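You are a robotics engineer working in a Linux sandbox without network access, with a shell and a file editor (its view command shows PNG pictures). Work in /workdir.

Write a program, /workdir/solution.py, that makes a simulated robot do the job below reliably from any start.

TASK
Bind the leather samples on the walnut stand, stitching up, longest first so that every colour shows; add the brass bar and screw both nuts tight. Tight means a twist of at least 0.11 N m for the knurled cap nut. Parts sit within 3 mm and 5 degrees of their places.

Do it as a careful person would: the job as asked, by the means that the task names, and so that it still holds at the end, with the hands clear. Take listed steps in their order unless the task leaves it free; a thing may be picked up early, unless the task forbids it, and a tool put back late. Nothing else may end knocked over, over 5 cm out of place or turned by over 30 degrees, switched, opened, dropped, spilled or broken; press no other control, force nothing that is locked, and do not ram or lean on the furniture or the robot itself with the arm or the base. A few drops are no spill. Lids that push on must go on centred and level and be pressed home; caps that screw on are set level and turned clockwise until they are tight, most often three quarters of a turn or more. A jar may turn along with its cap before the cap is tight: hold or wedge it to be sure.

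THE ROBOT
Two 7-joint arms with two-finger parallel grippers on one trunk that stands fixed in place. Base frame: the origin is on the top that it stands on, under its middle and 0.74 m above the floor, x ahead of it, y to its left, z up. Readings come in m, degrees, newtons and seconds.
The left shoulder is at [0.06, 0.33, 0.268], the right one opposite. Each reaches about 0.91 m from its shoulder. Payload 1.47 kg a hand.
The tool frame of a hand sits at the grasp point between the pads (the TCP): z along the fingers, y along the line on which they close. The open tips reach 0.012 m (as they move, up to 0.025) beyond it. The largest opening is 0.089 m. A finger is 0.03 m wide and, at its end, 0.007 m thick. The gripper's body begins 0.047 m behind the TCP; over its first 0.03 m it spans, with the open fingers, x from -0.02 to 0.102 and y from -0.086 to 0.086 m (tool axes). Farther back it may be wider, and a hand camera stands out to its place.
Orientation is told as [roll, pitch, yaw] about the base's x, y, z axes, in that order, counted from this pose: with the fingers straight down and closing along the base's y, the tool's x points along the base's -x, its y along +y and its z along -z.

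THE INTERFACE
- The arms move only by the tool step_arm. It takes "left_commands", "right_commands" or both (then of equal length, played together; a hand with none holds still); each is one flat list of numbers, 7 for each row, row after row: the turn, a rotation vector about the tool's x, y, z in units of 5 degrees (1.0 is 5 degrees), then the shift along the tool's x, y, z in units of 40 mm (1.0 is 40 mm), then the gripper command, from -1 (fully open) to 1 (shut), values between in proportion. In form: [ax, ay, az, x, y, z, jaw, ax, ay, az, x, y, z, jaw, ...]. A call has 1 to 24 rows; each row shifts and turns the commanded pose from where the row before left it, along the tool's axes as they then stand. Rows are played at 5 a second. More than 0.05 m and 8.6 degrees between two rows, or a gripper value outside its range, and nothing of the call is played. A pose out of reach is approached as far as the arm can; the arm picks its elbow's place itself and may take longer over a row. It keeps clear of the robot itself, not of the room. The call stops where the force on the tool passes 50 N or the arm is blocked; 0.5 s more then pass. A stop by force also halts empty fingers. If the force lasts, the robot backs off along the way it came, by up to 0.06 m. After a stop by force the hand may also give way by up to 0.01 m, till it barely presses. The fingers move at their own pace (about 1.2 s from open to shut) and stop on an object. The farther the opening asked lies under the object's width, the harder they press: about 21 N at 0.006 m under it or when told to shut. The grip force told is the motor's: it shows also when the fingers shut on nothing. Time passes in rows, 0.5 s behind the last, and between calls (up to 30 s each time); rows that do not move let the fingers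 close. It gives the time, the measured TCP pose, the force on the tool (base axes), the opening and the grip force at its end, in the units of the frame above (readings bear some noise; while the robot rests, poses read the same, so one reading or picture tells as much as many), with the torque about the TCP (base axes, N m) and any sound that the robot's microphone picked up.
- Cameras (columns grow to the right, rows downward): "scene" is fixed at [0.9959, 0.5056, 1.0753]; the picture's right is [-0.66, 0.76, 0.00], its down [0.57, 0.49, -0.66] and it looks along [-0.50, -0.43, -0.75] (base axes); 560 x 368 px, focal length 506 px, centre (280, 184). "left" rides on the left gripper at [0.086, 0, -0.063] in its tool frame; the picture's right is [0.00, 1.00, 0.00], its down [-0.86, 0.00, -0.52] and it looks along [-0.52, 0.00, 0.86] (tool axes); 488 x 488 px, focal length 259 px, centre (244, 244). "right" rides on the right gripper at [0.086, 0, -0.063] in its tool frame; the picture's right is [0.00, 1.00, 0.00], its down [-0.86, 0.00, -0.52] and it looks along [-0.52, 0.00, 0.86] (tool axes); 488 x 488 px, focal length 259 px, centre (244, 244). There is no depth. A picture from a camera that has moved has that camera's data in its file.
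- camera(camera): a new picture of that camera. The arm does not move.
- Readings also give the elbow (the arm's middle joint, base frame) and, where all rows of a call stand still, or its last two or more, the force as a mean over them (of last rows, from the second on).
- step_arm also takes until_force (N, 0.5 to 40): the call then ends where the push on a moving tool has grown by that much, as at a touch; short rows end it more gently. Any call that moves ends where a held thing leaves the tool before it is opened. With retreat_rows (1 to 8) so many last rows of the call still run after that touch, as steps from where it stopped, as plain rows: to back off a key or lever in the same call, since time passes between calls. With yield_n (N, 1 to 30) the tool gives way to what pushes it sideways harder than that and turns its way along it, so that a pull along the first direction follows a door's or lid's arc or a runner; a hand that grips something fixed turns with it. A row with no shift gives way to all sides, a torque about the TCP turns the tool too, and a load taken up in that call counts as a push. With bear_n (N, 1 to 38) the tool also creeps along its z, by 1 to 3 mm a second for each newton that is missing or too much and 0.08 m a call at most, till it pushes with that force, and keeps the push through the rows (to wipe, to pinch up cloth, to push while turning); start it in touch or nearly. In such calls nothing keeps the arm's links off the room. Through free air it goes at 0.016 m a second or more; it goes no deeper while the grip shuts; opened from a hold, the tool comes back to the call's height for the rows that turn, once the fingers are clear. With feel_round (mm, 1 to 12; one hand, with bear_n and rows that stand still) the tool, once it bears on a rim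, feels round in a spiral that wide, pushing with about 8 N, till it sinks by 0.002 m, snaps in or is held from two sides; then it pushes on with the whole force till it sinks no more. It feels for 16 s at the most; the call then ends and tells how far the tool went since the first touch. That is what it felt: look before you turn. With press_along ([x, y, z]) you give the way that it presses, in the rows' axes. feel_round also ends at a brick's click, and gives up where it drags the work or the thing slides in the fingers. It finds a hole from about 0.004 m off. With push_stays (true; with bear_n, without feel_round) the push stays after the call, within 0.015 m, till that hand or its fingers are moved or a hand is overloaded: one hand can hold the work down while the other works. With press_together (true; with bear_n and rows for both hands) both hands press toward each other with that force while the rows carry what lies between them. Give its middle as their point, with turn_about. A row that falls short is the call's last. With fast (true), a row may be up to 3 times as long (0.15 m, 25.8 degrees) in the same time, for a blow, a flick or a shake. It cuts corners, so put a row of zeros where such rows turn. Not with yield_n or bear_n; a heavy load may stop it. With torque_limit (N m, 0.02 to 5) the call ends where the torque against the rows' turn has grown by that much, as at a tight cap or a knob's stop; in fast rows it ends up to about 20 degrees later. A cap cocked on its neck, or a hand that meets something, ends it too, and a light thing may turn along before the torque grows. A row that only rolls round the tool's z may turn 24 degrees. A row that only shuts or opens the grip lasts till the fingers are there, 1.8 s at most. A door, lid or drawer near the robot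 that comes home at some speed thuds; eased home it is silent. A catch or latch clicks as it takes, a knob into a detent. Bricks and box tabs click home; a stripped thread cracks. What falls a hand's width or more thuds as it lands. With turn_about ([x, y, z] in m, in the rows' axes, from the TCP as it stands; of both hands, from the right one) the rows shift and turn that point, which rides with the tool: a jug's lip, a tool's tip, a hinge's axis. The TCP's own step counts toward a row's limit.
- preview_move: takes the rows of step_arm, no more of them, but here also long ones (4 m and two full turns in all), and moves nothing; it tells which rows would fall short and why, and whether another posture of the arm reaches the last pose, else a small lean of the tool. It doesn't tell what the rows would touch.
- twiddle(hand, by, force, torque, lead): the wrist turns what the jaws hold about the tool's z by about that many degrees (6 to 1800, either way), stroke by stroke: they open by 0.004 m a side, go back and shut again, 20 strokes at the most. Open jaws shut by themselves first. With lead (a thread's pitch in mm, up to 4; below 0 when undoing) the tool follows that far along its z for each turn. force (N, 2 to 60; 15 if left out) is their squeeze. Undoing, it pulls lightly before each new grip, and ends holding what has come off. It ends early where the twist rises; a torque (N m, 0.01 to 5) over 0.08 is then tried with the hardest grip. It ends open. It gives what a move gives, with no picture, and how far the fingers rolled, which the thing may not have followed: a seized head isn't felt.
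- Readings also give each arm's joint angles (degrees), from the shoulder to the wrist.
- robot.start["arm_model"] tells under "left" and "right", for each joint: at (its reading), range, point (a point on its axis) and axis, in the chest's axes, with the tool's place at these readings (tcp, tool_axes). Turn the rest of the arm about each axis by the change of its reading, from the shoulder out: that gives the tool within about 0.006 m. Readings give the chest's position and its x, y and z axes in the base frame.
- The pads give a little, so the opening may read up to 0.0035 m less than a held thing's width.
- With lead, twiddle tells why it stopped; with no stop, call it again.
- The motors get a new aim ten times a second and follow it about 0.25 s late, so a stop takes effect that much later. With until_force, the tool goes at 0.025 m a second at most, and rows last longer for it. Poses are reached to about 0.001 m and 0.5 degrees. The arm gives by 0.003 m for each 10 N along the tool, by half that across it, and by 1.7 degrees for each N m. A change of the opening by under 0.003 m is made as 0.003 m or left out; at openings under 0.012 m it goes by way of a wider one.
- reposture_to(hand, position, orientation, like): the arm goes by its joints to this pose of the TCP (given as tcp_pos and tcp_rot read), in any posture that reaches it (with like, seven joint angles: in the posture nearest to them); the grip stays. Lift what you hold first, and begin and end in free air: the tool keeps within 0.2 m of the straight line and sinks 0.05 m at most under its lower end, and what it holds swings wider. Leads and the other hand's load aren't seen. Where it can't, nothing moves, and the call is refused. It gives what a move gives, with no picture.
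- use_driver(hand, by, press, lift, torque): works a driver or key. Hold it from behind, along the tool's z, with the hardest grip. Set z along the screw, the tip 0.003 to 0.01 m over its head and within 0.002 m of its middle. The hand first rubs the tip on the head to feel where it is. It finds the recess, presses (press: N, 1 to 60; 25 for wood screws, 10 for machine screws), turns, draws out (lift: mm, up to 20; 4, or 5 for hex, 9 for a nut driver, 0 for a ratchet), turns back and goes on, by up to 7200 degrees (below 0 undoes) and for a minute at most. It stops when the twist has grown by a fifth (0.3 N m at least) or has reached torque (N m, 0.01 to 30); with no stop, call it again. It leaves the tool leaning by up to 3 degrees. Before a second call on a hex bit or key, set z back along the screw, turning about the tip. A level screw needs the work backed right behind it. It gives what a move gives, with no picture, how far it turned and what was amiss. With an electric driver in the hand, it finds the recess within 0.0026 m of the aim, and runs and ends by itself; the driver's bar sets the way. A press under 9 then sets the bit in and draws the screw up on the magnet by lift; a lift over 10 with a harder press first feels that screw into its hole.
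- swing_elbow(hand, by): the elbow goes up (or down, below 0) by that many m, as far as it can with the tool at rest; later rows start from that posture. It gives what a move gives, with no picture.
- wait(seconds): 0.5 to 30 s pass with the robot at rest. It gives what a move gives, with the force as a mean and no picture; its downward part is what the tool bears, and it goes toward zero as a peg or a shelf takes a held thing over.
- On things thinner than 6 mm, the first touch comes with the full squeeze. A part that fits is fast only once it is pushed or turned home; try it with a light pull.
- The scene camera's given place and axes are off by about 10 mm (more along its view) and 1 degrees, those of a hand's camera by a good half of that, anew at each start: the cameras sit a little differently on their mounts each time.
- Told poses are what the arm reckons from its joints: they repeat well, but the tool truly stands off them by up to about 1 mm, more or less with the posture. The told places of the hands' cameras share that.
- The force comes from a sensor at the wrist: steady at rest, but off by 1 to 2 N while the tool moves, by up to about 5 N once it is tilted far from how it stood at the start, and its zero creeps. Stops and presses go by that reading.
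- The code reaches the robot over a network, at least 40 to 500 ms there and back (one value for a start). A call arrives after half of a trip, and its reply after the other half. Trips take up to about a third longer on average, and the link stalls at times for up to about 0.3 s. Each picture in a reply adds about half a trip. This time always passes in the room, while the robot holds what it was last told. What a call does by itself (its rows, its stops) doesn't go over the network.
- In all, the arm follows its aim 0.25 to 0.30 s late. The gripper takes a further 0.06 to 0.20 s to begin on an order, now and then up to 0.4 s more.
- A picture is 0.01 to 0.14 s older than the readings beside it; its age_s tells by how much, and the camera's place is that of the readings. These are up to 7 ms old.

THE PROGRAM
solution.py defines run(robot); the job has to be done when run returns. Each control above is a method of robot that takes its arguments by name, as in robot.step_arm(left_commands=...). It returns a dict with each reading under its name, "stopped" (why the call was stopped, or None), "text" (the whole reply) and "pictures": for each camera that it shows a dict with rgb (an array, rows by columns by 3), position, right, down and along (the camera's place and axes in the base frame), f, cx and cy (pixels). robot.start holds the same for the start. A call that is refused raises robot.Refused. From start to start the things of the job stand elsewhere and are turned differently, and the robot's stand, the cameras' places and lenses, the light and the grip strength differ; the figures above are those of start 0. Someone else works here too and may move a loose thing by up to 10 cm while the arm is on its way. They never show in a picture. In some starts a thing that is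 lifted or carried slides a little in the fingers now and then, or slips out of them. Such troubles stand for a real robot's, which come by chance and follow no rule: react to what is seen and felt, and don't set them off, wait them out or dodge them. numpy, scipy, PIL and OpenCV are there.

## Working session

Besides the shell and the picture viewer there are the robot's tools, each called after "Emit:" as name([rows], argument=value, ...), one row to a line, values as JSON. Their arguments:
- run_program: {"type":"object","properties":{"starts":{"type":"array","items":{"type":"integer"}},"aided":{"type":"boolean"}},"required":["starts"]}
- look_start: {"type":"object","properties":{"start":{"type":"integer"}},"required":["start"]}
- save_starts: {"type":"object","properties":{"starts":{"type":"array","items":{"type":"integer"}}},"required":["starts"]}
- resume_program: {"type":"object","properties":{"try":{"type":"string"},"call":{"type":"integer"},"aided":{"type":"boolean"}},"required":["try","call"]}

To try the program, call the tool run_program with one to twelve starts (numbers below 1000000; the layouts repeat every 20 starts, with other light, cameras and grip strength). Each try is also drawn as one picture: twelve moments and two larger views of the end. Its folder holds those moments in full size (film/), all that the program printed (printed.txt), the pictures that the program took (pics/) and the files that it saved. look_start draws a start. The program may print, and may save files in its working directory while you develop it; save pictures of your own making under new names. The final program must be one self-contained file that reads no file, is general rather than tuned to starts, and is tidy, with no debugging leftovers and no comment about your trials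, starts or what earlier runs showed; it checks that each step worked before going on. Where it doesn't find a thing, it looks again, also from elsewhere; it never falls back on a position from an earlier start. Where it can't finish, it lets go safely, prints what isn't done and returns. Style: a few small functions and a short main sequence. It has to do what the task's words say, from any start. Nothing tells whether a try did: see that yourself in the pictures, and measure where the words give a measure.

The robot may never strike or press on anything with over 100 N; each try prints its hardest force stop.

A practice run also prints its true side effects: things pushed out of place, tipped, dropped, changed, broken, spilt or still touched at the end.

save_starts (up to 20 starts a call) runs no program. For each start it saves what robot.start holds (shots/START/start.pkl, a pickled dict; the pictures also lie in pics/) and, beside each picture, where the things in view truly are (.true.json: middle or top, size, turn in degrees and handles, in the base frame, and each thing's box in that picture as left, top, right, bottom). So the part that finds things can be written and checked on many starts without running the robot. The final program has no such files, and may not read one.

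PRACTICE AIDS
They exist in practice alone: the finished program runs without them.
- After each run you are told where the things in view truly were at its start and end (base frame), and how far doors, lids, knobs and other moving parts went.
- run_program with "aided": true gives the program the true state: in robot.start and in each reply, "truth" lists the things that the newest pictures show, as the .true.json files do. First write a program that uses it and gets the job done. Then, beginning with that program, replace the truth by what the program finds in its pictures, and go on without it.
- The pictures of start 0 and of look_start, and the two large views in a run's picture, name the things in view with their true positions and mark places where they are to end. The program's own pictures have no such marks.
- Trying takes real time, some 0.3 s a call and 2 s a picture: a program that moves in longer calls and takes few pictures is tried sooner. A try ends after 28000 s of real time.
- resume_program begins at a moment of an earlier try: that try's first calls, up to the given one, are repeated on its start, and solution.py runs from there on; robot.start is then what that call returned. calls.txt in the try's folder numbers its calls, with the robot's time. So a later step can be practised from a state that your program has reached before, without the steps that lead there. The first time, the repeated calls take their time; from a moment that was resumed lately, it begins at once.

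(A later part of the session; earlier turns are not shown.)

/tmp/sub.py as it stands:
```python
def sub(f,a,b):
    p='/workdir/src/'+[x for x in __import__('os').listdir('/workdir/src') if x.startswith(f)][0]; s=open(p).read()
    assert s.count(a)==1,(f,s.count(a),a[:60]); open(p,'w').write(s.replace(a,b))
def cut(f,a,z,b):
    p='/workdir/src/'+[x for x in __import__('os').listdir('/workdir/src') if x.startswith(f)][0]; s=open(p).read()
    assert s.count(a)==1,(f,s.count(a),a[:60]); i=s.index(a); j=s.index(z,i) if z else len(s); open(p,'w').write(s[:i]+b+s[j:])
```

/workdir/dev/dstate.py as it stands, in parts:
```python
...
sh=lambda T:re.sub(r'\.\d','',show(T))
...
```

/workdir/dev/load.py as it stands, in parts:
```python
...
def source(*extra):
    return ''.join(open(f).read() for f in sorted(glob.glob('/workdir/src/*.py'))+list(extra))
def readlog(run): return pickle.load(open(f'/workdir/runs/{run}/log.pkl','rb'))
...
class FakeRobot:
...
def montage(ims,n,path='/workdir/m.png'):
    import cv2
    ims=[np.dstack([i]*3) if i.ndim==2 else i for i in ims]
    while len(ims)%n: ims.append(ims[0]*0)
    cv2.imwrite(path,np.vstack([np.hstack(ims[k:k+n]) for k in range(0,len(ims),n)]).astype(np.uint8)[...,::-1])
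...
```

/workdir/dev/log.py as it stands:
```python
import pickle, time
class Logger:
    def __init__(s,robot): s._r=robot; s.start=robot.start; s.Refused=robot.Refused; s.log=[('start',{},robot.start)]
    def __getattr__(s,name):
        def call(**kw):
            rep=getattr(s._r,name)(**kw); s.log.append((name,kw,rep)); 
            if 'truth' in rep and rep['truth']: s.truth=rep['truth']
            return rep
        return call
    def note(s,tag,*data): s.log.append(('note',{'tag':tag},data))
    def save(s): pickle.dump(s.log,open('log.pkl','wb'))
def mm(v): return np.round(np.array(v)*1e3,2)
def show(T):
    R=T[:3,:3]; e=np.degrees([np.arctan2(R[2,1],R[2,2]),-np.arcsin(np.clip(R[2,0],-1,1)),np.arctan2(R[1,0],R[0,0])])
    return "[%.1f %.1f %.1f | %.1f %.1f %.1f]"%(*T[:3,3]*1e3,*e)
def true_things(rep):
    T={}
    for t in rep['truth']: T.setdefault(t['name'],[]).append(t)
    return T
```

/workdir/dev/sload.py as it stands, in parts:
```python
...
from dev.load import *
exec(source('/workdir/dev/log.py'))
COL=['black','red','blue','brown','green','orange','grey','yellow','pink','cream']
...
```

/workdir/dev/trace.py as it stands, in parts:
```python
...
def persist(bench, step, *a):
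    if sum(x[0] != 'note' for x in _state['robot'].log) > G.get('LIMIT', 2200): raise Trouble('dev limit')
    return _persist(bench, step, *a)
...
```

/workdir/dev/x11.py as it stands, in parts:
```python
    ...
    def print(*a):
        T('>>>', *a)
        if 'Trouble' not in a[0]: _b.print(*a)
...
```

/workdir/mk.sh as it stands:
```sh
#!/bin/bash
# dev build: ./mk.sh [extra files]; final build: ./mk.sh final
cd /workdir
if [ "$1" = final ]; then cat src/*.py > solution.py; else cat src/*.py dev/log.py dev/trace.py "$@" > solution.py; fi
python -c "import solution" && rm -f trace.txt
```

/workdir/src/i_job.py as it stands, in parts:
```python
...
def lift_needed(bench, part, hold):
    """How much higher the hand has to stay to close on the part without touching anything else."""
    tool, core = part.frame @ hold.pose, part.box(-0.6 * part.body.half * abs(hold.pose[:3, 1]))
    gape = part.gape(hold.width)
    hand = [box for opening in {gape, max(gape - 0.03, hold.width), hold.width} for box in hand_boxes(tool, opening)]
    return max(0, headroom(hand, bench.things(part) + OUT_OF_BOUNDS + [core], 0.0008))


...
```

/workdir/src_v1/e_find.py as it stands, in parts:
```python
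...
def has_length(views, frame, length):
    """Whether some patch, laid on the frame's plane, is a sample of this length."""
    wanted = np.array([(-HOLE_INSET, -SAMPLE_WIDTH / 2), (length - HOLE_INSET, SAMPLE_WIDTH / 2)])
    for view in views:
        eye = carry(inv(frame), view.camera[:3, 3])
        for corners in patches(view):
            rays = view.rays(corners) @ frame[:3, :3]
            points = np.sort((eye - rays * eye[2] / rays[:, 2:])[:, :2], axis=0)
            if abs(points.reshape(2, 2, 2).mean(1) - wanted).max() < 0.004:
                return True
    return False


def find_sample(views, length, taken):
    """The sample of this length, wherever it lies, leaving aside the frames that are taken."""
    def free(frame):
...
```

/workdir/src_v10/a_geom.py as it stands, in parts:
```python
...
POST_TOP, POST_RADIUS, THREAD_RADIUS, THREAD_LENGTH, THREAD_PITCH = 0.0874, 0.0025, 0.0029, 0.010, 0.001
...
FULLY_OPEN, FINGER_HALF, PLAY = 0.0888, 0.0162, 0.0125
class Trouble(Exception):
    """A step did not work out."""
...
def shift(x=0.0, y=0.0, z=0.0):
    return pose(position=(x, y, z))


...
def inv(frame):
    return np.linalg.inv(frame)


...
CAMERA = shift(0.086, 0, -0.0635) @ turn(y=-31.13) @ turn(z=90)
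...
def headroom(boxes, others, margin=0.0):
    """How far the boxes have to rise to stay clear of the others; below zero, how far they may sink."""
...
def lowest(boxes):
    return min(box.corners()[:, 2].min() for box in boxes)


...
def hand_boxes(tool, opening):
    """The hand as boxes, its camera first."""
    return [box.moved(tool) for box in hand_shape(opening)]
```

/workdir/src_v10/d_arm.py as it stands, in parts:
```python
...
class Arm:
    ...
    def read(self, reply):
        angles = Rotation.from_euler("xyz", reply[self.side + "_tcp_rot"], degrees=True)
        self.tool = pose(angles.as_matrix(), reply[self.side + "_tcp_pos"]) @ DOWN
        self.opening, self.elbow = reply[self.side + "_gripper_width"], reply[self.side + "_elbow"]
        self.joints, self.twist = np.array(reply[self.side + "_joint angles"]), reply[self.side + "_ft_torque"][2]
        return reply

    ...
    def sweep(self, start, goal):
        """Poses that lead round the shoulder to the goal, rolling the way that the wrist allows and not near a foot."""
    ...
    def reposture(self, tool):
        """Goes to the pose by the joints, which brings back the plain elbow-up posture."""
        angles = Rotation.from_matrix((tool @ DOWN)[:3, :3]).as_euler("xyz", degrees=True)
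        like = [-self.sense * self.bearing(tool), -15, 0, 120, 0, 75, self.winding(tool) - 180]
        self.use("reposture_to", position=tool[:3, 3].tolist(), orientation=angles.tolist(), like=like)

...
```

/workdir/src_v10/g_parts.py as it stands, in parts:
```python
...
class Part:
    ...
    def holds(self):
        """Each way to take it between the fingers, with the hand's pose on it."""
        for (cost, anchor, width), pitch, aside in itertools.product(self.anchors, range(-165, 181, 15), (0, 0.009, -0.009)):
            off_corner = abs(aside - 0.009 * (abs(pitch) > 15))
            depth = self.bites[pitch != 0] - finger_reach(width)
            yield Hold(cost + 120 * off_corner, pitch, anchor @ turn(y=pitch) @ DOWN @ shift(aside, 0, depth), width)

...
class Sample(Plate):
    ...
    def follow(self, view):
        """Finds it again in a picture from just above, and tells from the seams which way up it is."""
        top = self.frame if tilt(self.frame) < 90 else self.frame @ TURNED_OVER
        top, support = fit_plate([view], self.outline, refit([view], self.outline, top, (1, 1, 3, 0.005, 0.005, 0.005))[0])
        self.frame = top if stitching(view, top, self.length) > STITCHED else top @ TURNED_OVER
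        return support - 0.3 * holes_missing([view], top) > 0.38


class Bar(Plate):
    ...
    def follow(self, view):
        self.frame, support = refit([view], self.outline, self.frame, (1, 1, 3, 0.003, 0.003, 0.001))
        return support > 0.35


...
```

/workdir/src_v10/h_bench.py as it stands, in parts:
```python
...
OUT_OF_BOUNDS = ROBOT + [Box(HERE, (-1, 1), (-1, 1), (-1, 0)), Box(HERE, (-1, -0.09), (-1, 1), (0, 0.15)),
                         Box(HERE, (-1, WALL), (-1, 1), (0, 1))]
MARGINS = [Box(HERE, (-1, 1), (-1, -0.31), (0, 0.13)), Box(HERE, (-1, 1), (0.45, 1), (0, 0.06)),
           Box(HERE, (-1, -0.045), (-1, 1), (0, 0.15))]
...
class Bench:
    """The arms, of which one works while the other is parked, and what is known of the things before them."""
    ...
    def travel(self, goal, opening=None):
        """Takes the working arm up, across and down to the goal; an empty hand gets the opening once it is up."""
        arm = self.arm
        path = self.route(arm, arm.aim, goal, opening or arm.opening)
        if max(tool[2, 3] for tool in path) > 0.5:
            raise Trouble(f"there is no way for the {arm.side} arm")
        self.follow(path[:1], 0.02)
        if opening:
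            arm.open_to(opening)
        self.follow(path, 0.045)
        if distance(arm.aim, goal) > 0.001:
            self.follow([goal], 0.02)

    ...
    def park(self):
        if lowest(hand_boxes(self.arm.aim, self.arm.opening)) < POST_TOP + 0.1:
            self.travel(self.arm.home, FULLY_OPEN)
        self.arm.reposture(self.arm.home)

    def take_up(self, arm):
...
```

```bash
cd /workdir; n=$(grep -n "no way" runs/053_start134/trace.txt | head -1 | cut -d: -f1); sed -n "$((n-22)),$((n+12))p" runs/053_start134/trace.txt | grep -v "refit ->\|track ->\|survey\|look_round ->" | cut -c1-230; echo; tail -n 30 runs/053_start131/trace.txt | grep -v preview | cut -c1-200; python - <<'E'
import sys; sys.path.insert(0,'/workdir')
from dev.load import *
for run,a,b in (('053_start131',702,736),):
    log=[x for x in readlog(run) if x[0]!='note']
    for i in range(a,b):
        n,kw,rep=log[i]
        if 'left_tcp_pos' in rep: print(i,n,np.round(np.array(rep['left_tcp_pos'])*1e3),np.round(rep['left_tcp_rot']),'w %.3f'%rep['left_gripper_width'],np.round(rep['left_joint angles']),np.round(np.array(rep['left_elbow'])*1e3))
E
```

```text
[1310.9 #700 cpu  121] look_round . [0.016 0.256 0.006] 0.017
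[1310.9 #701 cpu  122]   choose 15 -> left 2.13 [27.0 168.1 40.9 | 180.0 -40.0 150.0]
[1324.4 #706 cpu  122]     picture 72 left [26.3 166.9 40.3 | -179.9 -39.9 150.1]
[1324.4 #706 cpu  122]   choose 3 -> left NONE
[1324.4 #706 cpu  123]   fit_nut -> ([17.2 256.7 -1.0 | 0.0 -0.0 0.0], 0.505)
[1324.4 #706 cpu  123]   locate -> None the second nut @[17.2 256.7 0.5 | 0.0 -0.0 0.0]
[1324.4 #706 cpu  123]   choose 0 -> left NONE
[1324.4 #706 cpu  127]   choose 5 -> left NONE
[1324.4 #706 cpu  127] park .
[1352.8 #714 cpu  146]     preview row 24: the arm would meet the robot's body; short by 0.085 m and 0.0 degrees; another posture of the arm reac [17.2 247.4 23.7 | 180.0 30.0 -90.0]
[1352.8 #715 cpu  148]   choose 33 -> left 7.36 [14.8 247.7 23.7 | 180.0 30.0 -105.0]
[1392.4 #722 cpu  148]     picture 73 left [14.4 247.4 53.5 | -179.7 29.9 -104.6]
[1392.4 #722 cpu  149]   fit_nut -> ([16.9 256.2 0.0 | 0.0 -0.0 0.0], 0.537)
[1392.4 #722 cpu  149]   fit_nut -> ([16.4 254.9 0.5 | 0.0 -0.0 0.0], 0.569)
[1400.5 #726 cpu  149]   pick_up -> True the second nut
[1400.5 #726 cpu  149] put_down .
[1400.5 #727 cpu  153]   choose 855 -> left 2.12 [347.0 -97.0 37.9 | -180.0 30.1 -47.1]
[1407.0 #728 cpu  153]     stopped left stopped in row 5 (left hand): the held thing left the tool; the comman [4.3 228.3 132.5 | 180.0 29.9 -105.0] goal [4.4 228.3 159.6 | 180.0 30.0 -105.0] twist -0.02
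[1407.0 #728 cpu  153] >>> Trouble: the second nut slipped out of the fingers.
[1407.0 #728 cpu  153] let_go .
[1411.1 #731 cpu  153] park .
[1411.1 #731 cpu  153] >>> Trouble: there is no way for the left arm.
[1411.1 #731 cpu  153] let_go .
[1415.2 #734 cpu  153] park .
[1415.2 #734 cpu  153] >>> Trouble: there is no way for the left arm.
[1415.2 #734 cpu  153] let_go .
[1419.2 #737 cpu  153] park .
[1419.2 #737 cpu  153] >>> Trouble: there is no way for the left arm.
[1419.2 #737 cpu  153] let_go .
[1423.2 #740 cpu  153] park .
[1423.2 #740 cpu  153] >>> Trouble: there is no way for the left arm.
[1423.2 #740 cpu  153] let_go .
[1427.3 #743 cpu  153] park .

[1252.0 #815 cpu  198]   choose 146 -> left 8.61 [-20.2 243.9 23.7 | 180.0 30.0 -95.0]
[1299.2 #822 cpu  198]     picture 80 left [-20.9 244.0 54.2 | 179.6 29.9 -95.0]
[1299.2 #822 cpu  199]   fit_nut -> ([-19.6 252.0 1.6 | 0.0 -0.0 0.0], 0.510)
[1299.2 #822 cpu  199]   fit_nut -> ([-20.2 255.2 0.5 | 0.0 -0.0 0.0], 0.508)
[1300.9 #823 cpu  199]     stopped left None [-21.0 243.9 56.6 | 179.8 29.8 -94.9] goal [-21.0 245.8 68.7 | 180.0 30.0 -95.0] twist 0.0
[1300.9 #823 cpu  199] >>> Trouble: something is in the way of the fingers at the second nut.
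[1300.9 #823 cpu  199] >>> Not done: the second nut
[1300.9 #823 cpu  199] let_go .
[1304.3 #826 cpu  199] park .
[1304.3 #826 cpu  199] end
703 step_arm [210. -40. 318.] [  0.  -0. 112.] w 0.089 [ 66. -15.   2. 118.   1.  78.  -1.] [ 48. 353. 565.]
704 step_arm [126. 160. 168.] [  0. -30.  85.] w 0.030 [ 71. -29.   8. 153.  -5.  84. -16.] [ 22. 418. 550.]
705 step_arm [-15. 233. 167.] [  0. -30.  85.] w 0.030 [ 89. -48.  21. 162.  18.  94.   0.] [ 36. 512. 502.]
706 step_arm [-20. 243. 167.] [  0. -30.  85.] w 0.030 [ 90. -50.  22. 163.  19.  96.   1.] [ 40. 523. 494.]
707 step_arm [-20. 244.  54.] [ -0. -30.  85.] w 0.030 [ 95. -28.  24. 174.  23.  64.   3.] [ 47. 430. 548.]
708 wait [-20. 244.  54.] [  0. -30.  85.] w 0.030 [ 95. -29.  24. 174.  23.  64.   3.] [ 48. 431. 548.]
710 step_arm [-20. 244.  56.] [  0. -30.  85.] w 0.030 [ 95. -30.  24. 174.  23.  65.   3.] [ 48. 435. 546.]
711 wait [-20. 244.  56.] [  0. -30.  85.] w 0.030 [ 95. -30.  24. 174.  23.  65.   3.] [ 48. 434. 547.]
712 step_arm [-20. 244.  56.] [  0. -30.  85.] w 0.042 [ 95. -30.  24. 174.  23.  65.   3.] [ 48. 434. 547.]
713 step_arm [-32. 231.  76.] [ -0. -30.  85.] w 0.042 [ 95. -30.  24. 170.  22.  69.   4.] [ 48. 437. 545.]
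714 wait [-32. 231.  76.] [  0. -30.  85.] w 0.042 [ 95. -30.  24. 170.  22.  69.   4.] [ 48. 437. 545.]
715 step_arm [-32. 231.  77.] [  0. -30.  85.] w 0.054 [ 95. -30.  24. 170.  22.  70.   4.] [ 48. 438. 545.]
716 step_arm [-32. 231.  96.] [  0. -30.  85.] w 0.054 [ 95. -35.  23. 169.  22.  75.   5.] [ 51. 458. 536.]
717 wait [-32. 231.  96.] [  0. -30.  85.] w 0.054 [ 95. -35.  23. 169.  22.  75.   5.] [ 51. 458. 537.]
718 step_arm [-32. 231.  96.] [  0. -30.  85.] w 0.066 [ 95. -34.  23. 169.  22.  75.   5.] [ 51. 458. 537.]
719 step_arm [-32. 232. 117.] [  0. -30.  85.] w 0.066 [ 95. -38.  22. 167.  21.  81.   5.] [ 53. 475. 528.]
720 wait [-32. 232. 117.] [  0. -30.  85.] w 0.066 [ 95. -38.  22. 167.  21.  80.   5.] [ 53. 474. 528.]
721 step_arm [-32. 232. 117.] [  0. -30.  85.] w 0.079 [ 95. -38.  22. 167.  21.  80.   5.] [ 53. 474. 528.]
722 step_arm [-32. 231. 137.] [  0. -30.  85.] w 0.079 [ 95. -41.  21. 165.  20.  85.   5.] [ 55. 488. 520.]
723 wait [-32. 231. 137.] [  0. -30.  85.] w 0.079 [ 95. -41.  21. 165.  20.  85.   5.] [ 55. 487. 521.]
724 step_arm [-32. 232. 137.] [  0. -30.  85.] w 0.089 [ 95. -41.  21. 165.  20.  85.   5.] [ 55. 487. 521.]
725 step_arm [-32. 231. 157.] [  0. -30.  85.] w 0.089 [ 95. -44.  20. 163.  19.  90.   6.] [ 56. 497. 514.]
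726 wait [-32. 231. 157.] [  0. -30.  85.] w 0.089 [ 95. -43.  20. 163.  19.  90.   6.] [ 56. 496. 515.]
727 step_arm [-32. 231. 157.] [  0. -30.  85.] w 0.089 [ 95. -43.  20. 163.  19.  90.   6.] [ 56. 496. 515.]
728 step_arm [-32. 232. 176.] [  0. -30.  85.] w 0.089 [ 95. -45.  18. 160.  18.  94.   6.] [ 60. 503. 510.]
729 wait [-32. 232. 176.] [  0. -30.  85.] w 0.089 [ 95. -45.  18. 160.  18.  94.   6.] [ 60. 503. 511.]
730 step_arm [-32. 232. 176.] [  0. -30.  85.] w 0.089 [ 95. -45.  18. 160.  18.  94.   6.] [ 60. 503. 511.]
731 step_arm [-32. 232. 197.] [  0. -30.  85.] w 0.089 [ 95. -46.  17. 158.  17.  98.   7.] [ 60. 508. 507.]
732 wait [-32. 232. 197.] [  0. -30.  85.] w 0.089 [ 95. -46.  17. 158.  17.  98.   7.] [ 60. 508. 507.]
733 step_arm [-32. 232. 197.] [  0. -30.  85.] w 0.089 [ 95. -46.  17. 158.  17.  98.   7.] [ 60. 508. 507.]
734 step_arm [-32. 232. 217.] [  0. -30.  85.] w 0.089 [ 95. -47.  16. 155.  16. 102.   7.] [ 60. 511. 504.]
735 reposture_to [366. 588. 318.] [ 0.  0. 80.] w 0.089 [ -37.  -15.   -3.  118.   -1.   78. -139.] [ 37. 316. 564.]
```

```bash
cd /workdir; grep -n "def hand_boxes" -A22 src/a_geom.py src/b_shapes.py src/c_view.py | cut -d- -f3- | cut -c1-170; cat > /tmp/q15.py <<'E'
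exec(open('/workdir/dev/dstate.py').read())
import sys
for run,i in (('053_start131',713),('053_start131',712),('053_start134',731),('053_start134',728)):
    log=[x for x in readlog(run) if x[0]!='note']
    b=Bench(FakeRobot(log[0][2])); a=b.arms[0]; a.read(log[i][2]); a.aim=a.tool
    for op in (0.03,FULLY_OPEN):
        path=a.sweep(a.aim,a.home)
        bad=[(k,[j for j,B in enumerate(OUT_OF_BOUNDS+MARGINS) if t[2,3]+headroom(hand_boxes(t,op),[B])>0.5]) for k,t in enumerate(path)]
        print(run,i,op,sh(a.aim),len(path),[(k,j,sh(path[k])) for k,j in bad if j][:4])
E
python /tmp/q15.py
```

```text
src/a_geom.py:160:def hand_boxes(tool, opening):
    """The hand as boxes, its camera first."""
    return [box.moved(tool) for box in hand_shape(opening)]


053_start131 713 0.03 [-31 231 76 | -179 30 -94] 71 [(13, [1], '[28 167 76 | -179 30 -94]'), (14, [1], '[34 164 76 | -179 30 -94]'), (15, [1], '[41 160 76 | -179 30 -94]'), (16, [1], '[48 157 76 | -179 30 -94]')]
053_start131 713 0.0888 [-31 231 76 | -179 30 -94] 71 [(0, [7], '[-31 231 76 | -179 30 -94]'), (13, [1], '[28 167 76 | -179 30 -94]'), (14, [1], '[34 164 76 | -179 30 -94]'), (15, [1], '[41 160 76 | -179 30 -94]')]
053_start131 712 0.03 [-20 244 56 | 180 30 -94] 71 []
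053_start131 712 0.0888 [-20 244 56 | 180 30 -94] 71 []
053_start134 731 0.03 [-5 211 153 | -180 30 -105] 65 [(11, [1], '[55 165 153 | 180 30 -105]'), (12, [1], '[63 162 153 | 180 30 -105]'), (13, [1], '[70 160 153 | 180 30 -105]'), (14, [1], '[78 158 153 | 180 30 -105]')]
053_start134 731 0.0888 [-5 211 153 | -180 30 -105] 65 [(11, [1], '[55 165 153 | 180 30 -105]'), (12, [1], '[63 162 153 | 180 30 -105]'), (13, [1], '[70 160 153 | 180 30 -105]'), (14, [1], '[78 158 153 | 180 30 -105]')]
053_start134 728 0.03 [4 228 132 | 180 29 -105] 65 []
053_start134 728 0.0888 [4 228 132 | 180 29 -105] 65 []
```

```bash
cd /workdir; python - <<'E'
exec(open('/tmp/sub.py').read())
sub('h_','''            raise Trouble(f"there is no way for the {arm.side} arm")''','''            raise NoWay(f"there is no way for the {arm.side} arm")''')
sub('h_','''        if lowest(hand_boxes(self.arm.aim, self.arm.opening)) < POST_TOP + 0.1:
            self.travel(self.arm.home, FULLY_OPEN)
        self.arm.reposture(self.arm.home)
''','''        """Takes the working arm home; a hand that has no way across is drawn straight up first."""
        arm = self.arm
        too_low = POST_TOP + 0.1 - lowest(hand_boxes(arm.aim, arm.opening))
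        try:
            if too_low > 0:
                self.travel(arm.home, FULLY_OPEN)
        except NoWay:
            self.follow([shift(z=too_low) @ arm.aim], 0.02)
        arm.reposture(arm.home)
''')
sub('i_','''        return False
    part.misses += 1
''','''        return False
    if lift_needed(bench, part, holds[0]) > 0.01:
        part.frame = thought
    part.misses += 1
''')
E
grep -n "class Trouble" -A3 src/a_geom.py; head -75 runs/053_start147/trace.txt | grep -v "picture" | cut -c1-200; grep -n "def fit_sample" -A32 src/e_find.py
```

```text
30:class Trouble(Exception):
31-    """A step did not work out."""
32-
33-
[   5.6 #2 cpu    1] survey .
[  45.2 #36 cpu    4]   find_stand -> ([167.8 68.3 0.2 | 0.0 0.0 0.3], 0.608)
[  52.3 #39 cpu    4]     use swing_elbow {'by': 0.1} -> None None [246.3 45.4 153.1 | -179.6 -3.7 -178.6] 88.9
[  57.8 #46 cpu    4]     use swing_elbow {'by': 0.1} -> None None [224.6 67.8 139.7 | 180.0 0.3 -179.8] 88.9
[  64.1 #53 cpu    4]     use swing_elbow {'by': 0.1} -> None None [171.8 68.0 140.0 | 179.9 -0.2 -146.4] 88.9
[  65.9 #56 cpu    5]   level_mount -> ([167.2 68.6 -0.4 | 0.0 0.0 0.9], 0.544)
[  65.9 #56 cpu    5] park .
[ 100.5 #75 cpu    6]   level_mount -> ([167.5 68.6 -0.0 | 0.0 0.0 0.0], 0.767)
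[ 100.5 #75 cpu    8]   refit -> ([124.3 -34.2 21.0 | 0.0 -0.0 1.6], 0.493)
[ 100.5 #75 cpu   10]   refit -> ([130.3 -198.2 21.0 | 0.0 -0.0 1.8], 0.540)
[ 100.5 #75 cpu   12]   refit -> ([130.3 -198.2 21.0 | 0.0 -0.0 1.9], 0.555)
[ 100.5 #75 cpu   14]   refit -> ([124.3 -34.2 21.0 | 0.0 -0.0 1.6], 0.512)
[ 100.5 #75 cpu   15]   refit -> ([130.3 -198.2 21.0 | 0.0 -0.0 1.9], 0.576)
[ 100.5 #75 cpu   17]   refit -> ([130.3 -198.3 21.0 | 0.0 -0.0 1.9], 0.595)
[ 100.5 #75 cpu   18]   refit -> ([231.6 -195.0 21.0 | 0.0 0.0 -178.3], 0.387)
[ 100.5 #75 cpu   18]   refit -> ([231.6 -195.0 21.0 | 0.0 0.0 -178.3], 0.392)
[ 100.5 #75 cpu   19]   refit -> ([130.3 -198.2 21.0 | -0.0 -0.0 1.9], 0.577)
[ 100.5 #75 cpu   20]   refit -> ([130.3 -198.2 21.0 | -0.0 -0.0 1.9], 0.599)
[ 100.5 #75 cpu   20]   refit -> ([231.5 -195.0 21.0 | -0.0 0.0 -178.3], 0.410)
[ 100.5 #75 cpu   25]   refit -> ([127.4 -116.6 21.0 | -0.0 -0.0 1.8], 0.559)
[ 100.5 #75 cpu   27]   refit -> ([130.3 -198.3 21.0 | -0.0 -0.0 2.0], 0.610)
[ 100.5 #75 cpu   30]   refit -> ([127.4 -116.6 21.0 | 0.0 -0.0 1.8], 0.563)
[ 100.5 #75 cpu   65] >>> Trouble: not all samples are to be seen.
[ 100.5 #75 cpu   65] let_go .
[ 133.2 #78 cpu   65] park .
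[ 145.4 #82 cpu   66] survey .
[ 145.4 #82 cpu   66] park .
[ 186.2 #117 cpu   70]   find_stand -> ([167.9 68.7 0.5 | 0.0 -0.0 0.5], 0.613)
[ 194.0 #120 cpu   70]     use swing_elbow {'by': 0.1} -> None None [246.2 44.1 152.8 | -179.4 -3.6 -178.4] 88.9
[ 199.8 #127 cpu   70]     use swing_elbow {'by': 0.1} -> None None [211.0 68.8 140.3 | 179.9 0.0 -179.8] 88.9
[ 205.1 #133 cpu   70]     use swing_elbow {'by': 0.1} -> None None [177.3 68.0 140.8 | -179.8 0.3 -152.7] 88.9
[ 207.8 #137 cpu   71]   level_mount -> ([167.2 68.6 -0.5 | 0.0 -0.0 1.1], 0.554)
[ 207.8 #137 cpu   71] park .
[ 241.9 #156 cpu   72]   level_mount -> ([167.5 68.6 0.3 | 0.0 -0.0 0.1], 0.768)
[ 241.9 #156 cpu   72]   refit -> ([164.8 245.7 21.6 | -0.0 -0.0 0.6], 0.542)
[ 241.9 #156 cpu   72]   refit -> ([123.4 -32.7 20.6 | 0.0 -0.0 1.9], 0.448)
[ 241.9 #156 cpu   72]   refit -> ([128.5 -198.2 18.1 | -0.0 -0.0 2.0], 0.674)
[ 241.9 #156 cpu   72]   refit -> ([166.1 165.0 22.0 | -0.0 -0.0 0.6], 0.455)
[ 241.9 #156 cpu   72]   refit -> ([126.2 -115.7 20.2 | -0.0 -0.0 1.8], 0.529)
[ 241.9 #156 cpu   73]   refit -> ([296.7 -110.6 19.8 | 0.0 -0.0 2.1], 0.450)
[ 241.9 #156 cpu   73]   refit -> ([345.6 165.9 20.7 | -0.0 -0.0 0.1], 0.489)
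[ 241.9 #156 cpu   73]   refit -> ([319.7 -192.4 19.8 | 0.0 -0.0 2.0], 0.451)
[ 241.9 #156 cpu   73]   refit -> ([375.0 247.9 22.2 | 0.0 -0.0 0.5], 0.394)
[ 241.9 #156 cpu   82] >>> Trouble: not all samples are to be seen.
[ 241.9 #156 cpu   82] let_go .
[ 255.5 #159 cpu   82] park .
[ 268.8 #164 cpu   82] survey .
94:def fit_sample(views, length, sunk):
95-    """The poses in which a sample of this length fits the pictures, each with a score that grows with how much of it shows.
96-
97-    sunk tells for a pose how deep in the ground the sample would lie."""
98-    guesses, outline = [middle @ shift(HOLE_INSET - length / 2) for middle in rectangles(views, length, SAMPLE_WIDTH)], sample_outline(length)
99-    for guess in distinct([guess for guess in guesses if sunk(guess) < 0.025], 48):
100-        frame, support = fit_plate(views, outline, guess)
101-        if support > 0.4 and tilt(frame) < 2 and 0.002 < sunk(frame) < 0.01:
102-            frame, support = refit(views, outline, shift(z=sunk(frame)) @ frame, (0, 0, 3, 0.005, 0.005, 0))
103-        seen = sum(len(view.edges_of(outline, frame)[0]) for view in views)
104-        if support > 0.4 and frame[2, 3] > 0 and has_length(views, frame, length):
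105-            astray = abs(frame[2, 3] - SAMPLE_REST) > 0.004 or tilt(frame) > 2
106-            yield frame, support * seen / (seen + 60) - 0.2 * astray - 0.12 * holes_missing(views, frame)
107-
108-
109-def swings(view, frame, length, inset):
110-    """How the colour swings at the pitch of the stitches, on lines about this far inside the free end and the sides."""
111-    end, side, found = length - HOLE_INSET, SAMPLE_WIDTH / 2 - inset, []
112-    seams = [line((end - inset, -0.019, 0), (end - inset, 0.019, 0), 0.0004)]
113-    for y in (-side, side):
114-        seams += np.array_split(line((0.013, y, 0), (end - 0.008, y, 0), 0.0004), max(1, round(length / 0.045)))
115-    for seam in seams:
116-        points = carry(frame, seam[:, :3] + np.cross(seam[:, 3:], (0, 0, 1)) * np.linspace(-0.002, 0.002, 7)[:, None, None])
117-        shades = np.log(cv2.remap(view.image, view.project(points).astype(np.float32), None, cv2.INTER_LINEAR) + 15)
118-        weights = np.sqrt(np.hanning(len(seam))) * view.shows(points[3])
119-        wave = weights * np.exp(2j * np.pi * (seam[:, :3] * seam[:, 3:]).sum(1) / STITCH_PITCH)
120-        found.append((wave - weights * wave.sum() / (weights.sum() + 1e-9)) @ shades / np.sqrt(weights.sum() + 1))
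121-    return np.array(found)
122-
123-
124-def stitching(view, frame, length):
125-    """How many times more the colour swings along the seams than on the plain leather beside them."""
126-    seams, *plain = (swings(view, frame, length, inset) for inset in (SEAM_INSET, 0.009, 0.0135, 0.018))
```

```bash
cd /workdir; python - <<'E'
exec(open('/tmp/sub.py').read())
sub('a_','''    """A step did not work out."""
''','''    """A step did not work out."""


class NoWay(Trouble):
    """The hand cannot pass over what stands between it and its goal."""
''')
E
sed -n 75,125p runs/053_start147/trace.txt | grep -v picture | cut -c1-150 | tail -32; ls runs/053_start147/pics | head -8; python - <<'E'
import sys,glob,cv2; sys.path.insert(0,'/workdir')
from dev.load import *
log=readlog('053_start147')
ims=[rep['pictures'][kw['camera']]['rgb'] for n,kw,rep in log if n=='camera']
montage([ims[5],ims[6],ims[4],ims[12]],2)
E
```

```text
[ 328.7 #216 cpu   86]     use swing_elbow {'by': 0.1} -> None None [181.9 68.6 140.9 | 180.0 0.1 -159.6] 88.9
[ 331.5 #220 cpu   87]   level_mount -> ([167.4 68.6 -0.4 | 0.0 -0.0 0.7], 0.642)
[ 331.5 #220 cpu   87] park .
[ 365.0 #238 cpu   88]   level_mount -> ([167.6 68.8 0.1 | 0.0 0.0 0.1], 0.744)
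[ 365.0 #238 cpu   89]   refit -> ([167.8 244.8 23.0 | -0.0 -0.0 0.3], 0.636)
[ 365.0 #238 cpu   89]   refit -> ([124.6 -34.3 19.6 | 0.0 -0.0 1.7], 0.517)
[ 365.0 #238 cpu   89]   refit -> ([129.4 -199.2 17.8 | -0.0 -0.0 1.8], 0.684)
[ 365.0 #238 cpu   89]   refit -> ([165.3 163.8 20.6 | -0.0 -0.0 0.5], 0.537)
[ 365.0 #238 cpu   89]   refit -> ([127.5 -116.7 19.4 | -0.0 -0.0 1.5], 0.585)
[ 365.0 #238 cpu   90]   refit -> ([297.9 -112.1 19.8 | 0.0 -0.0 1.6], 0.637)
[ 365.0 #238 cpu   90]   refit -> ([346.4 164.5 20.8 | -0.0 -0.0 0.2], 0.582)
[ 365.0 #238 cpu   90]   refit -> ([320.1 -194.2 19.1 | 0.0 -0.0 1.4], 0.639)
[ 365.0 #238 cpu   92]   refit -> ([326.1 -29.0 21.0 | 0.0 -0.0 1.7], 0.491)
[ 365.0 #238 cpu  100]   refit -> ([295.9 202.1 -1.1 | 0.0 -0.0 0.2], 0.213)
[ 365.0 #238 cpu  106]   track -> ([295.5 246.6 -0.5 | -0.0 -0.0 0.2], 0.455)
[ 365.0 #238 cpu  106]   refit -> ([257.5 -112.9 -1.2 | 0.0 -0.0 1.5], 0.555)
[ 365.0 #238 cpu  113]   track -> ([257.5 -112.9 -1.2 | 0.0 -0.0 1.5], 0.555)
[ 365.0 #238 cpu  113]     sample 1 @[167.8 244.8 23.0 | -0.0 -0.0 0.3]
[ 365.0 #238 cpu  113]     sample 2 @[124.6 -34.3 19.6 | 0.0 -0.0 1.7]
[ 365.0 #238 cpu  113]     sample 3 @[129.4 -199.2 17.8 | -0.0 -0.0 1.8]
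[ 365.0 #238 cpu  113]     sample 4 @[165.3 163.8 20.6 | -0.0 -0.0 0.5]
[ 365.0 #238 cpu  113]     sample 5 @[127.5 -116.7 19.4 | -0.0 -0.0 1.5]
[ 365.0 #238 cpu  113]     sample 6 @[297.9 -112.1 19.8 | 0.0 -0.0 1.6]
[ 365.0 #238 cpu  113]     sample 7 @[346.4 164.5 20.8 | -0.0 -0.0 0.2]
[ 365.0 #238 cpu  113]     sample 8 @[320.1 -194.2 19.1 | 0.0 -0.0 1.4]
[ 365.0 #238 cpu  113]     sample 9 @[326.1 -29.0 21.0 | 0.0 -0.0 1.7]
[ 365.0 #238 cpu  113]     sample 10 @[375.9 246.8 21.5 | 0.0 -0.0 0.3]
[ 365.0 #238 cpu  113]     spot box [269.3 297.0 14.0 | 0.0 -0.0 9.0][10.26  7.91  9.  ]
[ 365.0 #238 cpu  113]     spot box [180.0 371.8 6.0 | 0.0 -0.0 103.9][9.9  8.26 9.  ]
[ 365.0 #238 cpu  113]     spot box [74.3 150.0 6.0 | 0.0 -0.0 58.4][26.03 11.31  9.  ]
[ 365.0 #238 cpu  113]   survey -> None
[ 365.0 #238 cpu  113] bind . sample 1 @[167.8 244.8 23.0 | -0.0 -0.0 0.3]
000_left.json
000_left.png
000_right.json
000_right.png
000_scene.json
000_scene.png
010_left.json
010_left.png
```

View /workdir/m.png

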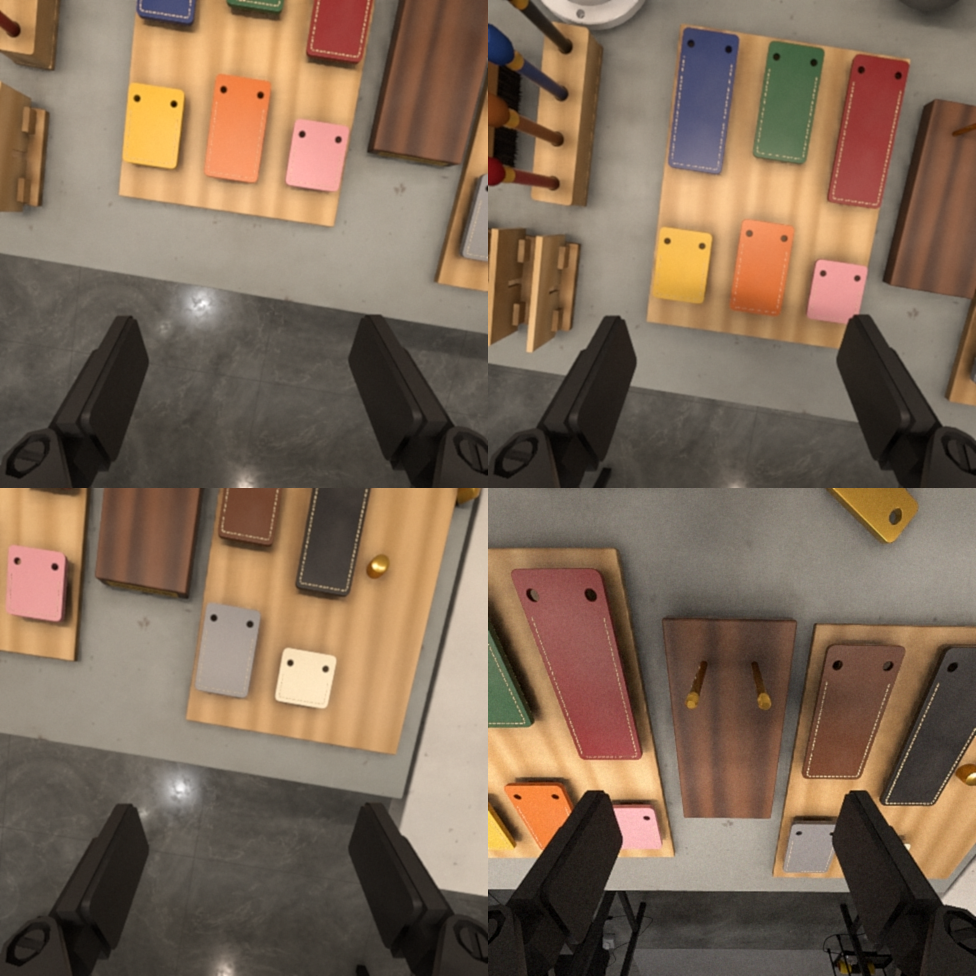

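```bash
cd /workdir; grep -n "def fit_mount" -A52 src/c_view.py src/e_find.py | cut -d- -f3- | cut -c1-190; python - <<'E'
import sys,glob,os; sys.path.insert(0,'/workdir')
from dev.load import *
exec(source('/workdir/dev/log.py'))
for s in (147,138,149,141,134,145,148,139,142,131,140,143):
    log=readlog(f'053_start{s}'); last=None; out=[]; side=None
    for n,kw,rep in log:
        if n=='camera': side=kw['camera']
        if n=='note' and kw['tag']=='mount' and side=='left':
            m=inv(CAMERA)@rep[0]; t=re.sub(' +',' ',show(m)) if 0 else show(m)
            if t!=last: out.append(t)
            last=t
    print(s,*out[1:])
E
```

```text
src/e_find.py:134:def fit_mount(arm, views, freedom, span=0.0):
    """Places the hand's camera by the open fingers, which show in each of its pictures."""
    own = [copy.copy(view) for view in views]
    for view in own:
        view.tool, view.blockers = np.eye(4), []
    guess = search(own, finger_outline, np.eye(4), (span,) * 3, 0.0012)
    arm.mount = inv(fit(own, finger_outline, guess, (*freedom, 0.01, 0.01, 0.01))[0]) @ arm.mount


def level_mount(arm, views, stand, blockers):
    """Turns the hand's camera until the stand is level in its pictures."""
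    stand = search(views, stand_outline, stand, (0.006, 0.006, 0), 0.001, blockers)
    for _ in range(2):
        leaning, _ = fit(views, stand_outline, stand, (2, 2, 3, 0.005, 0.005, 0.005), blockers)
        arm.mount = turn(*-views[0].tool[:3, :3].T @ lean(leaning)) @ arm.mount
        fit_mount(arm, views, (0, 0, 0.6))
    return fit(views, stand_outline, stand, (0, 0, 3, 0.005, 0.005, 0.005), blockers)


147 [-1.9 -5.2 -1.5 | 0.1 0.0 0.3] [-3.3 -5.3 -1.4 | 0.1 0.6 0.1] [-2.2 -5.1 -1.5 | 0.1 0.2 0.2] [-3.9 -5.1 -1.4 | 0.2 0.9 0.0] [-2.4 -5.0 -1.5 | 0.2 0.2 0.2] [-2.8 -5.4 -1.3 | -0.0 0.4 0.2]
138 [1.7 0.7 -7.6 | 0.3 0.7 0.1] [1.0 -0.3 -7.2 | -0.2 1.0 -0.0]
149 [0.1 -6.9 -7.2 | -0.9 -0.4 -0.2] [-0.0 -6.3 -7.5 | -0.5 -0.3 -0.2]
141 [2.9 2.0 -6.5 | 0.5 0.4 -0.3] [2.3 1.7 -6.4 | 0.3 0.7 -0.4]
134 [3.1 -7.1 -5.8 | 0.5 -0.3 -0.0] [2.8 -5.4 -6.5 | 1.4 -0.2 -0.1]
145 [0.0 -5.4 3.8 | -1.0 -0.2 0.6] [0.4 -5.3 3.8 | -0.9 -0.4 0.7]
148 [1.4 2.4 0.9 | -0.2 -0.0 -0.4] [1.8 3.1 0.7 | 0.2 -0.1 -0.3]
139 [0.0 -9.9 -4.4 | -0.0 0.3 -0.1] [-0.5 -9.3 -4.8 | 0.3 0.6 -0.2]
142 [-2.5 6.2 2.8 | -0.7 0.6 0.4] [-2.1 6.3 2.7 | -0.6 0.4 0.4]
131 [-1.9 -6.9 7.9 | -0.7 -0.3 -0.9] [-2.4 -7.3 8.1 | -0.9 -0.1 -1.0]
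140 [-5.1 -5.5 2.1 | -0.2 -0.0 0.0] [-4.2 -5.8 2.1 | -0.4 -0.4 0.1]
143 [1.0 6.5 -4.2 | -0.5 -0.0 -0.2] [1.5 6.7 -4.3 | -0.4 -0.3 -0.2]
```

```bash
cd /workdir; for s in 141 143; do n=$(grep -n "bar is not to be seen" runs/053_start$s/trace.txt | head -1 | cut -d: -f1); grep "spot box" runs/053_start$s/trace.txt | head -7 | cut -c1-120; sed -n "$((n-22)),$((n+1))p" runs/053_start$s/trace.txt | grep -v "track ->\|survey\|look_round ->" | cut -c1-170; tail -n +$n runs/053_start$s/trace.txt | grep -m3 "spot box\|locate ->" | cut -c1-150; tail -n +$n runs/053_start$s/trace.txt | grep -m1 "locate ->" | cut -c1-150; done; grep -n "def fit_bar" -A22 src/f_brass.py | cut -d- -f2- | cut -c1-190
```

```text
[  98.0 #71 cpu   64]     spot box [295.9 329.0 14.0 | 0.0 -0.0 25.4][27.61 11.5   9.  ]
[  98.0 #71 cpu   64]     spot box [161.9 309.7 14.0 | 0.0 -0.0 145.3][11.51  8.32  9.  ]
[  98.0 #71 cpu   64]     spot box [115.0 224.5 6.0 | 0.0 -0.0 10.8][10.01  7.19  9.  ]
[ 559.6 #390 cpu   83]     spot box [327.1 45.1 55.0 | 0.0 -0.0 80.7][16.04  7.19  9.  ]
[ 559.6 #390 cpu   83]     spot box [306.6 67.9 65.0 | 0.0 -0.0 93.2][26.2   6.82  9.  ]
[ 559.6 #390 cpu   83]     spot box [295.8 329.3 14.0 | 0.0 -0.0 24.8][27.62 11.49  9.  ]
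[ 559.6 #390 cpu   83]     spot box [162.0 309.5 14.0 | 0.0 -0.0 137.3][11.9   8.65  9.  ]
[ 663.2 #474 cpu   88]     picture 61 right [172.6 145.1 57.0 | 179.8 -39.9 179.9]
[ 663.2 #475 cpu   88]     preview row 13: the arm would meet the other arm; short by 0.003 m and 0.0 degrees; no clear posture reaches the last  [143.8 174.5 77.6 | 180.
[ 663.2 #476 cpu   89]     preview row 14: the arm would meet the other arm; short by 0.004 m and 0.0 degrees; no clear posture reaches the last  [112.4 166.6 77.6 | 180.
[ 663.2 #477 cpu   89]     preview row 19: the arm would meet the other arm; short by 0.008 m and 0.0 degrees; no clear posture reaches the last  [167.1 198.3 77.6 | 180.
[ 663.2 #478 cpu   89]   choose 28 -> right 2.13 [204.5 264.1 57.1 | 180.0 -40.0 150.0]
[ 669.4 #483 cpu   89]     picture 62 right [204.0 263.9 57.2 | 179.8 -39.9 150.3]
[ 669.4 #483 cpu   89]   fit_bar -> [0]
[ 669.4 #483 cpu   89] look_round . [0.307 0.068 0.065] 0.054
[ 669.4 #484 cpu   90]   choose 270 -> right 1.32 [328.9 55.0 113.4 | 180.0 0.0 150.0]
[ 675.8 #488 cpu   90]     picture 63 right [328.7 55.2 112.7 | 179.9 -0.1 149.9]
[ 675.8 #489 cpu   90]   choose 143 -> right 1.32 [293.6 45.5 113.4 | 180.0 0.0 60.0]
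[ 682.2 #494 cpu   90]     picture 64 right [293.9 45.7 113.1 | 179.8 -0.1 60.2]
[ 682.2 #494 cpu   91]   fit_bar -> best ([291.6 67.0 62.1 | 43.0 89.5 -136.5], 0.524)
[ 682.2 #494 cpu   91] look_round . [0.327 0.045 0.055] 0.054
[ 682.2 #495 cpu   92]   choose 267 -> right 1.32 [314.1 22.7 103.4 | 180.0 0.0 60.0]
[ 688.5 #500 cpu   92]     picture 65 right [313.8 22.8 103.2 | -179.7 -0.1 60.2]
[ 688.5 #501 cpu   92]   choose 141 -> right 1.32 [349.5 32.1 103.4 | 180.0 0.0 150.0]
[ 694.1 #505 cpu   93]     picture 66 right [349.4 32.3 103.8 | -179.8 -0.0 150.0]
[ 694.1 #505 cpu   93]   fit_bar -> [0]
[ 694.1 #505 cpu   93] >>> Trouble: the bar is not to be seen.
[ 694.1 #505 cpu   93] let_go .
[ 750.3 #547 cpu   94]     spot box [317.7 283.0 14.0 | 0.0 -0.0 10.7][11.95 11.74  9.  ]
[ 750.3 #547 cpu   94]     spot box [306.7 68.6 65.0 | 0.0 -0.0 93.4][26.15  6.83  9.  ]
[ 750.3 #547 cpu   94]     spot box [162.1 309.8 14.0 | 0.0 -0.0 145.1][11.55  8.3   9.  ]
[ 772.1 #562 cpu   97]   locate -> None the bar @[331.7 288.5 15.6 | 0.2 4.6 115.7]
[ 119.1 #77 cpu   71]     spot box [460.2 346.8 6.0 | 0.0 -0.0 10.2][8.6  7.28 9.  ]
[ 119.1 #77 cpu   71]     spot box [314.1 321.8 14.0 | 0.0 -0.0 127.3][26.45 11.89  9.  ]
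[ 119.1 #77 cpu   71]     spot box [94.6 175.0 6.0 | 0.0 -0.0 6.6][10.04  6.8   9.  ]
[ 745.9 #473 cpu   93]     spot box [460.6 347.1 6.0 | 0.0 -0.0 10.0][8.55 7.27 9.  ]
[ 745.9 #473 cpu   93]     spot box [253.1 327.6 14.0 | 0.0 -0.0 126.6][27.74 12.15  9.  ]
[ 745.9 #473 cpu   93]     spot box [236.6 55.0 65.0 | 0.0 -0.0 86.9][26.95  6.1   9.  ]
[ 745.9 #473 cpu   93]     spot box [95.0 174.9 6.0 | 0.0 -0.0 174.2][10.69  7.    9.  ]
[ 616.3 #393 cpu   87]     picture 47 left [327.2 344.6 62.6 | -179.9 -0.0 -120.2]
[ 616.3 #394 cpu   87]   choose 124 -> left 1.32 [301.2 299.4 62.4 | 180.0 0.0 60.0]
[ 626.3 #398 cpu   87]     use swing_elbow {'by': 0.1} -> None None [302.2 300.9 62.6 | -179.9 -0.2 53.1] 88.8
[ 628.5 #401 cpu   87]     picture 48 left [301.0 299.2 62.6 | -179.9 0.1 60.0]
[ 628.5 #401 cpu   88]   fit_bar -> best ([315.1 321.4 15.1 | 0.0 -0.0 -143.2], 0.388)
[ 628.5 #401 cpu   88] look_round . [0.46  0.347 0.006] 0.054
[ 628.5 #402 cpu   89]   choose 239 -> left 1.32 [447.2 324.4 54.4 | 180.0 0.0 60.0]
[ 636.0 #407 cpu   89]     picture 49 left [447.3 324.2 55.1 | -179.9 0.1 60.0]
[ 636.0 #408 cpu   89]   choose 134 -> left 1.32 [482.5 333.9 54.4 | 180.0 0.0 150.0]
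[ 642.6 #412 cpu   89]     picture 50 left [482.3 333.4 54.4 | -179.9 0.1 149.6]
[ 642.6 #412 cpu   89]   fit_bar -> [0]
[ 642.6 #412 cpu   89] look_round . [0.095 0.175 0.006] 0.054
[ 642.6 #412 cpu   91] park .
[ 655.9 #417 cpu   91]     preview row 23: the arm would meet the other arm; short by 0.008 m and 0.0 degrees; no clear posture reaches the last  [114.4 169.7 89.4 | 180.
[ 655.9 #418 cpu   91]   choose 91 -> right 1.32 [107.6 152.7 54.4 | 180.0 0.0 120.0]
[ 672.3 #424 cpu   91]     picture 51 right [108.7 152.8 54.7 | 180.0 -0.0 120.0]
[ 672.3 #425 cpu   92]   choose 61 -> right 1.98 [151.4 142.9 42.6 | 180.0 0.0 90.0]
[ 679.5 #430 cpu   92]     picture 52 right [151.9 142.8 42.7 | -179.8 -0.1 90.0]
[ 679.5 #430 cpu   92]   fit_bar -> [0]
[ 679.5 #430 cpu   92] >>> Trouble: the bar is not to be seen.
[ 679.5 #430 cpu   92] let_go .
[ 745.9 #473 cpu   93]     spot box [460.6 347.1 6.0 | 0.0 -0.0 10.0][8.55 7.27 9.  ]
[ 745.9 #473 cpu   93]     spot box [253.1 327.6 14.0 | 0.0 -0.0 126.6][27.74 12.15  9.  ]
[ 745.9 #473 cpu   93]     spot box [236.6 55.0 65.0 | 0.0 -0.0 86.9][26.95  6.1   9.  ]
[ 780.5 #490 cpu   96]   locate -> None the bar @[252.4 327.8 16.0 | 0.0 0.0 -143.3]
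99:def fit_bar(views, point):
    """The poses in which a bar near the point fits the pictures, each with its support."""
    tips = [(0, 0), (0, 15), (0, -15), (15, 0), (-15, 0), (30, 0), (-30, 0), (0, 30), (0, -30), (0, 90), (0, -90)]
    guesses = [box.frame @ turn(z=90) @ turn(x=roll) @ turn(y=pitch) @ shift(z=BAR_THICK / 2)
               for view in views for box in boxes_near(view, point, 0.025) if box.half[0] > 0.018 for roll, pitch in tips]
    guesses = [search(views, bar_outline, guess, (0.003, 0.003, 0.003), 0.0015) for guess in guesses]
    return [fit_plate(views, bar_outline, guess) for guess in distinct(guesses)]
```

```bash
cd /workdir; sed -i "s/G.get('LIMIT', 2200)/G.get('LIMIT', 1600)/g" dev/trace.py; ./mk.sh && echo built
```

```text
built
```

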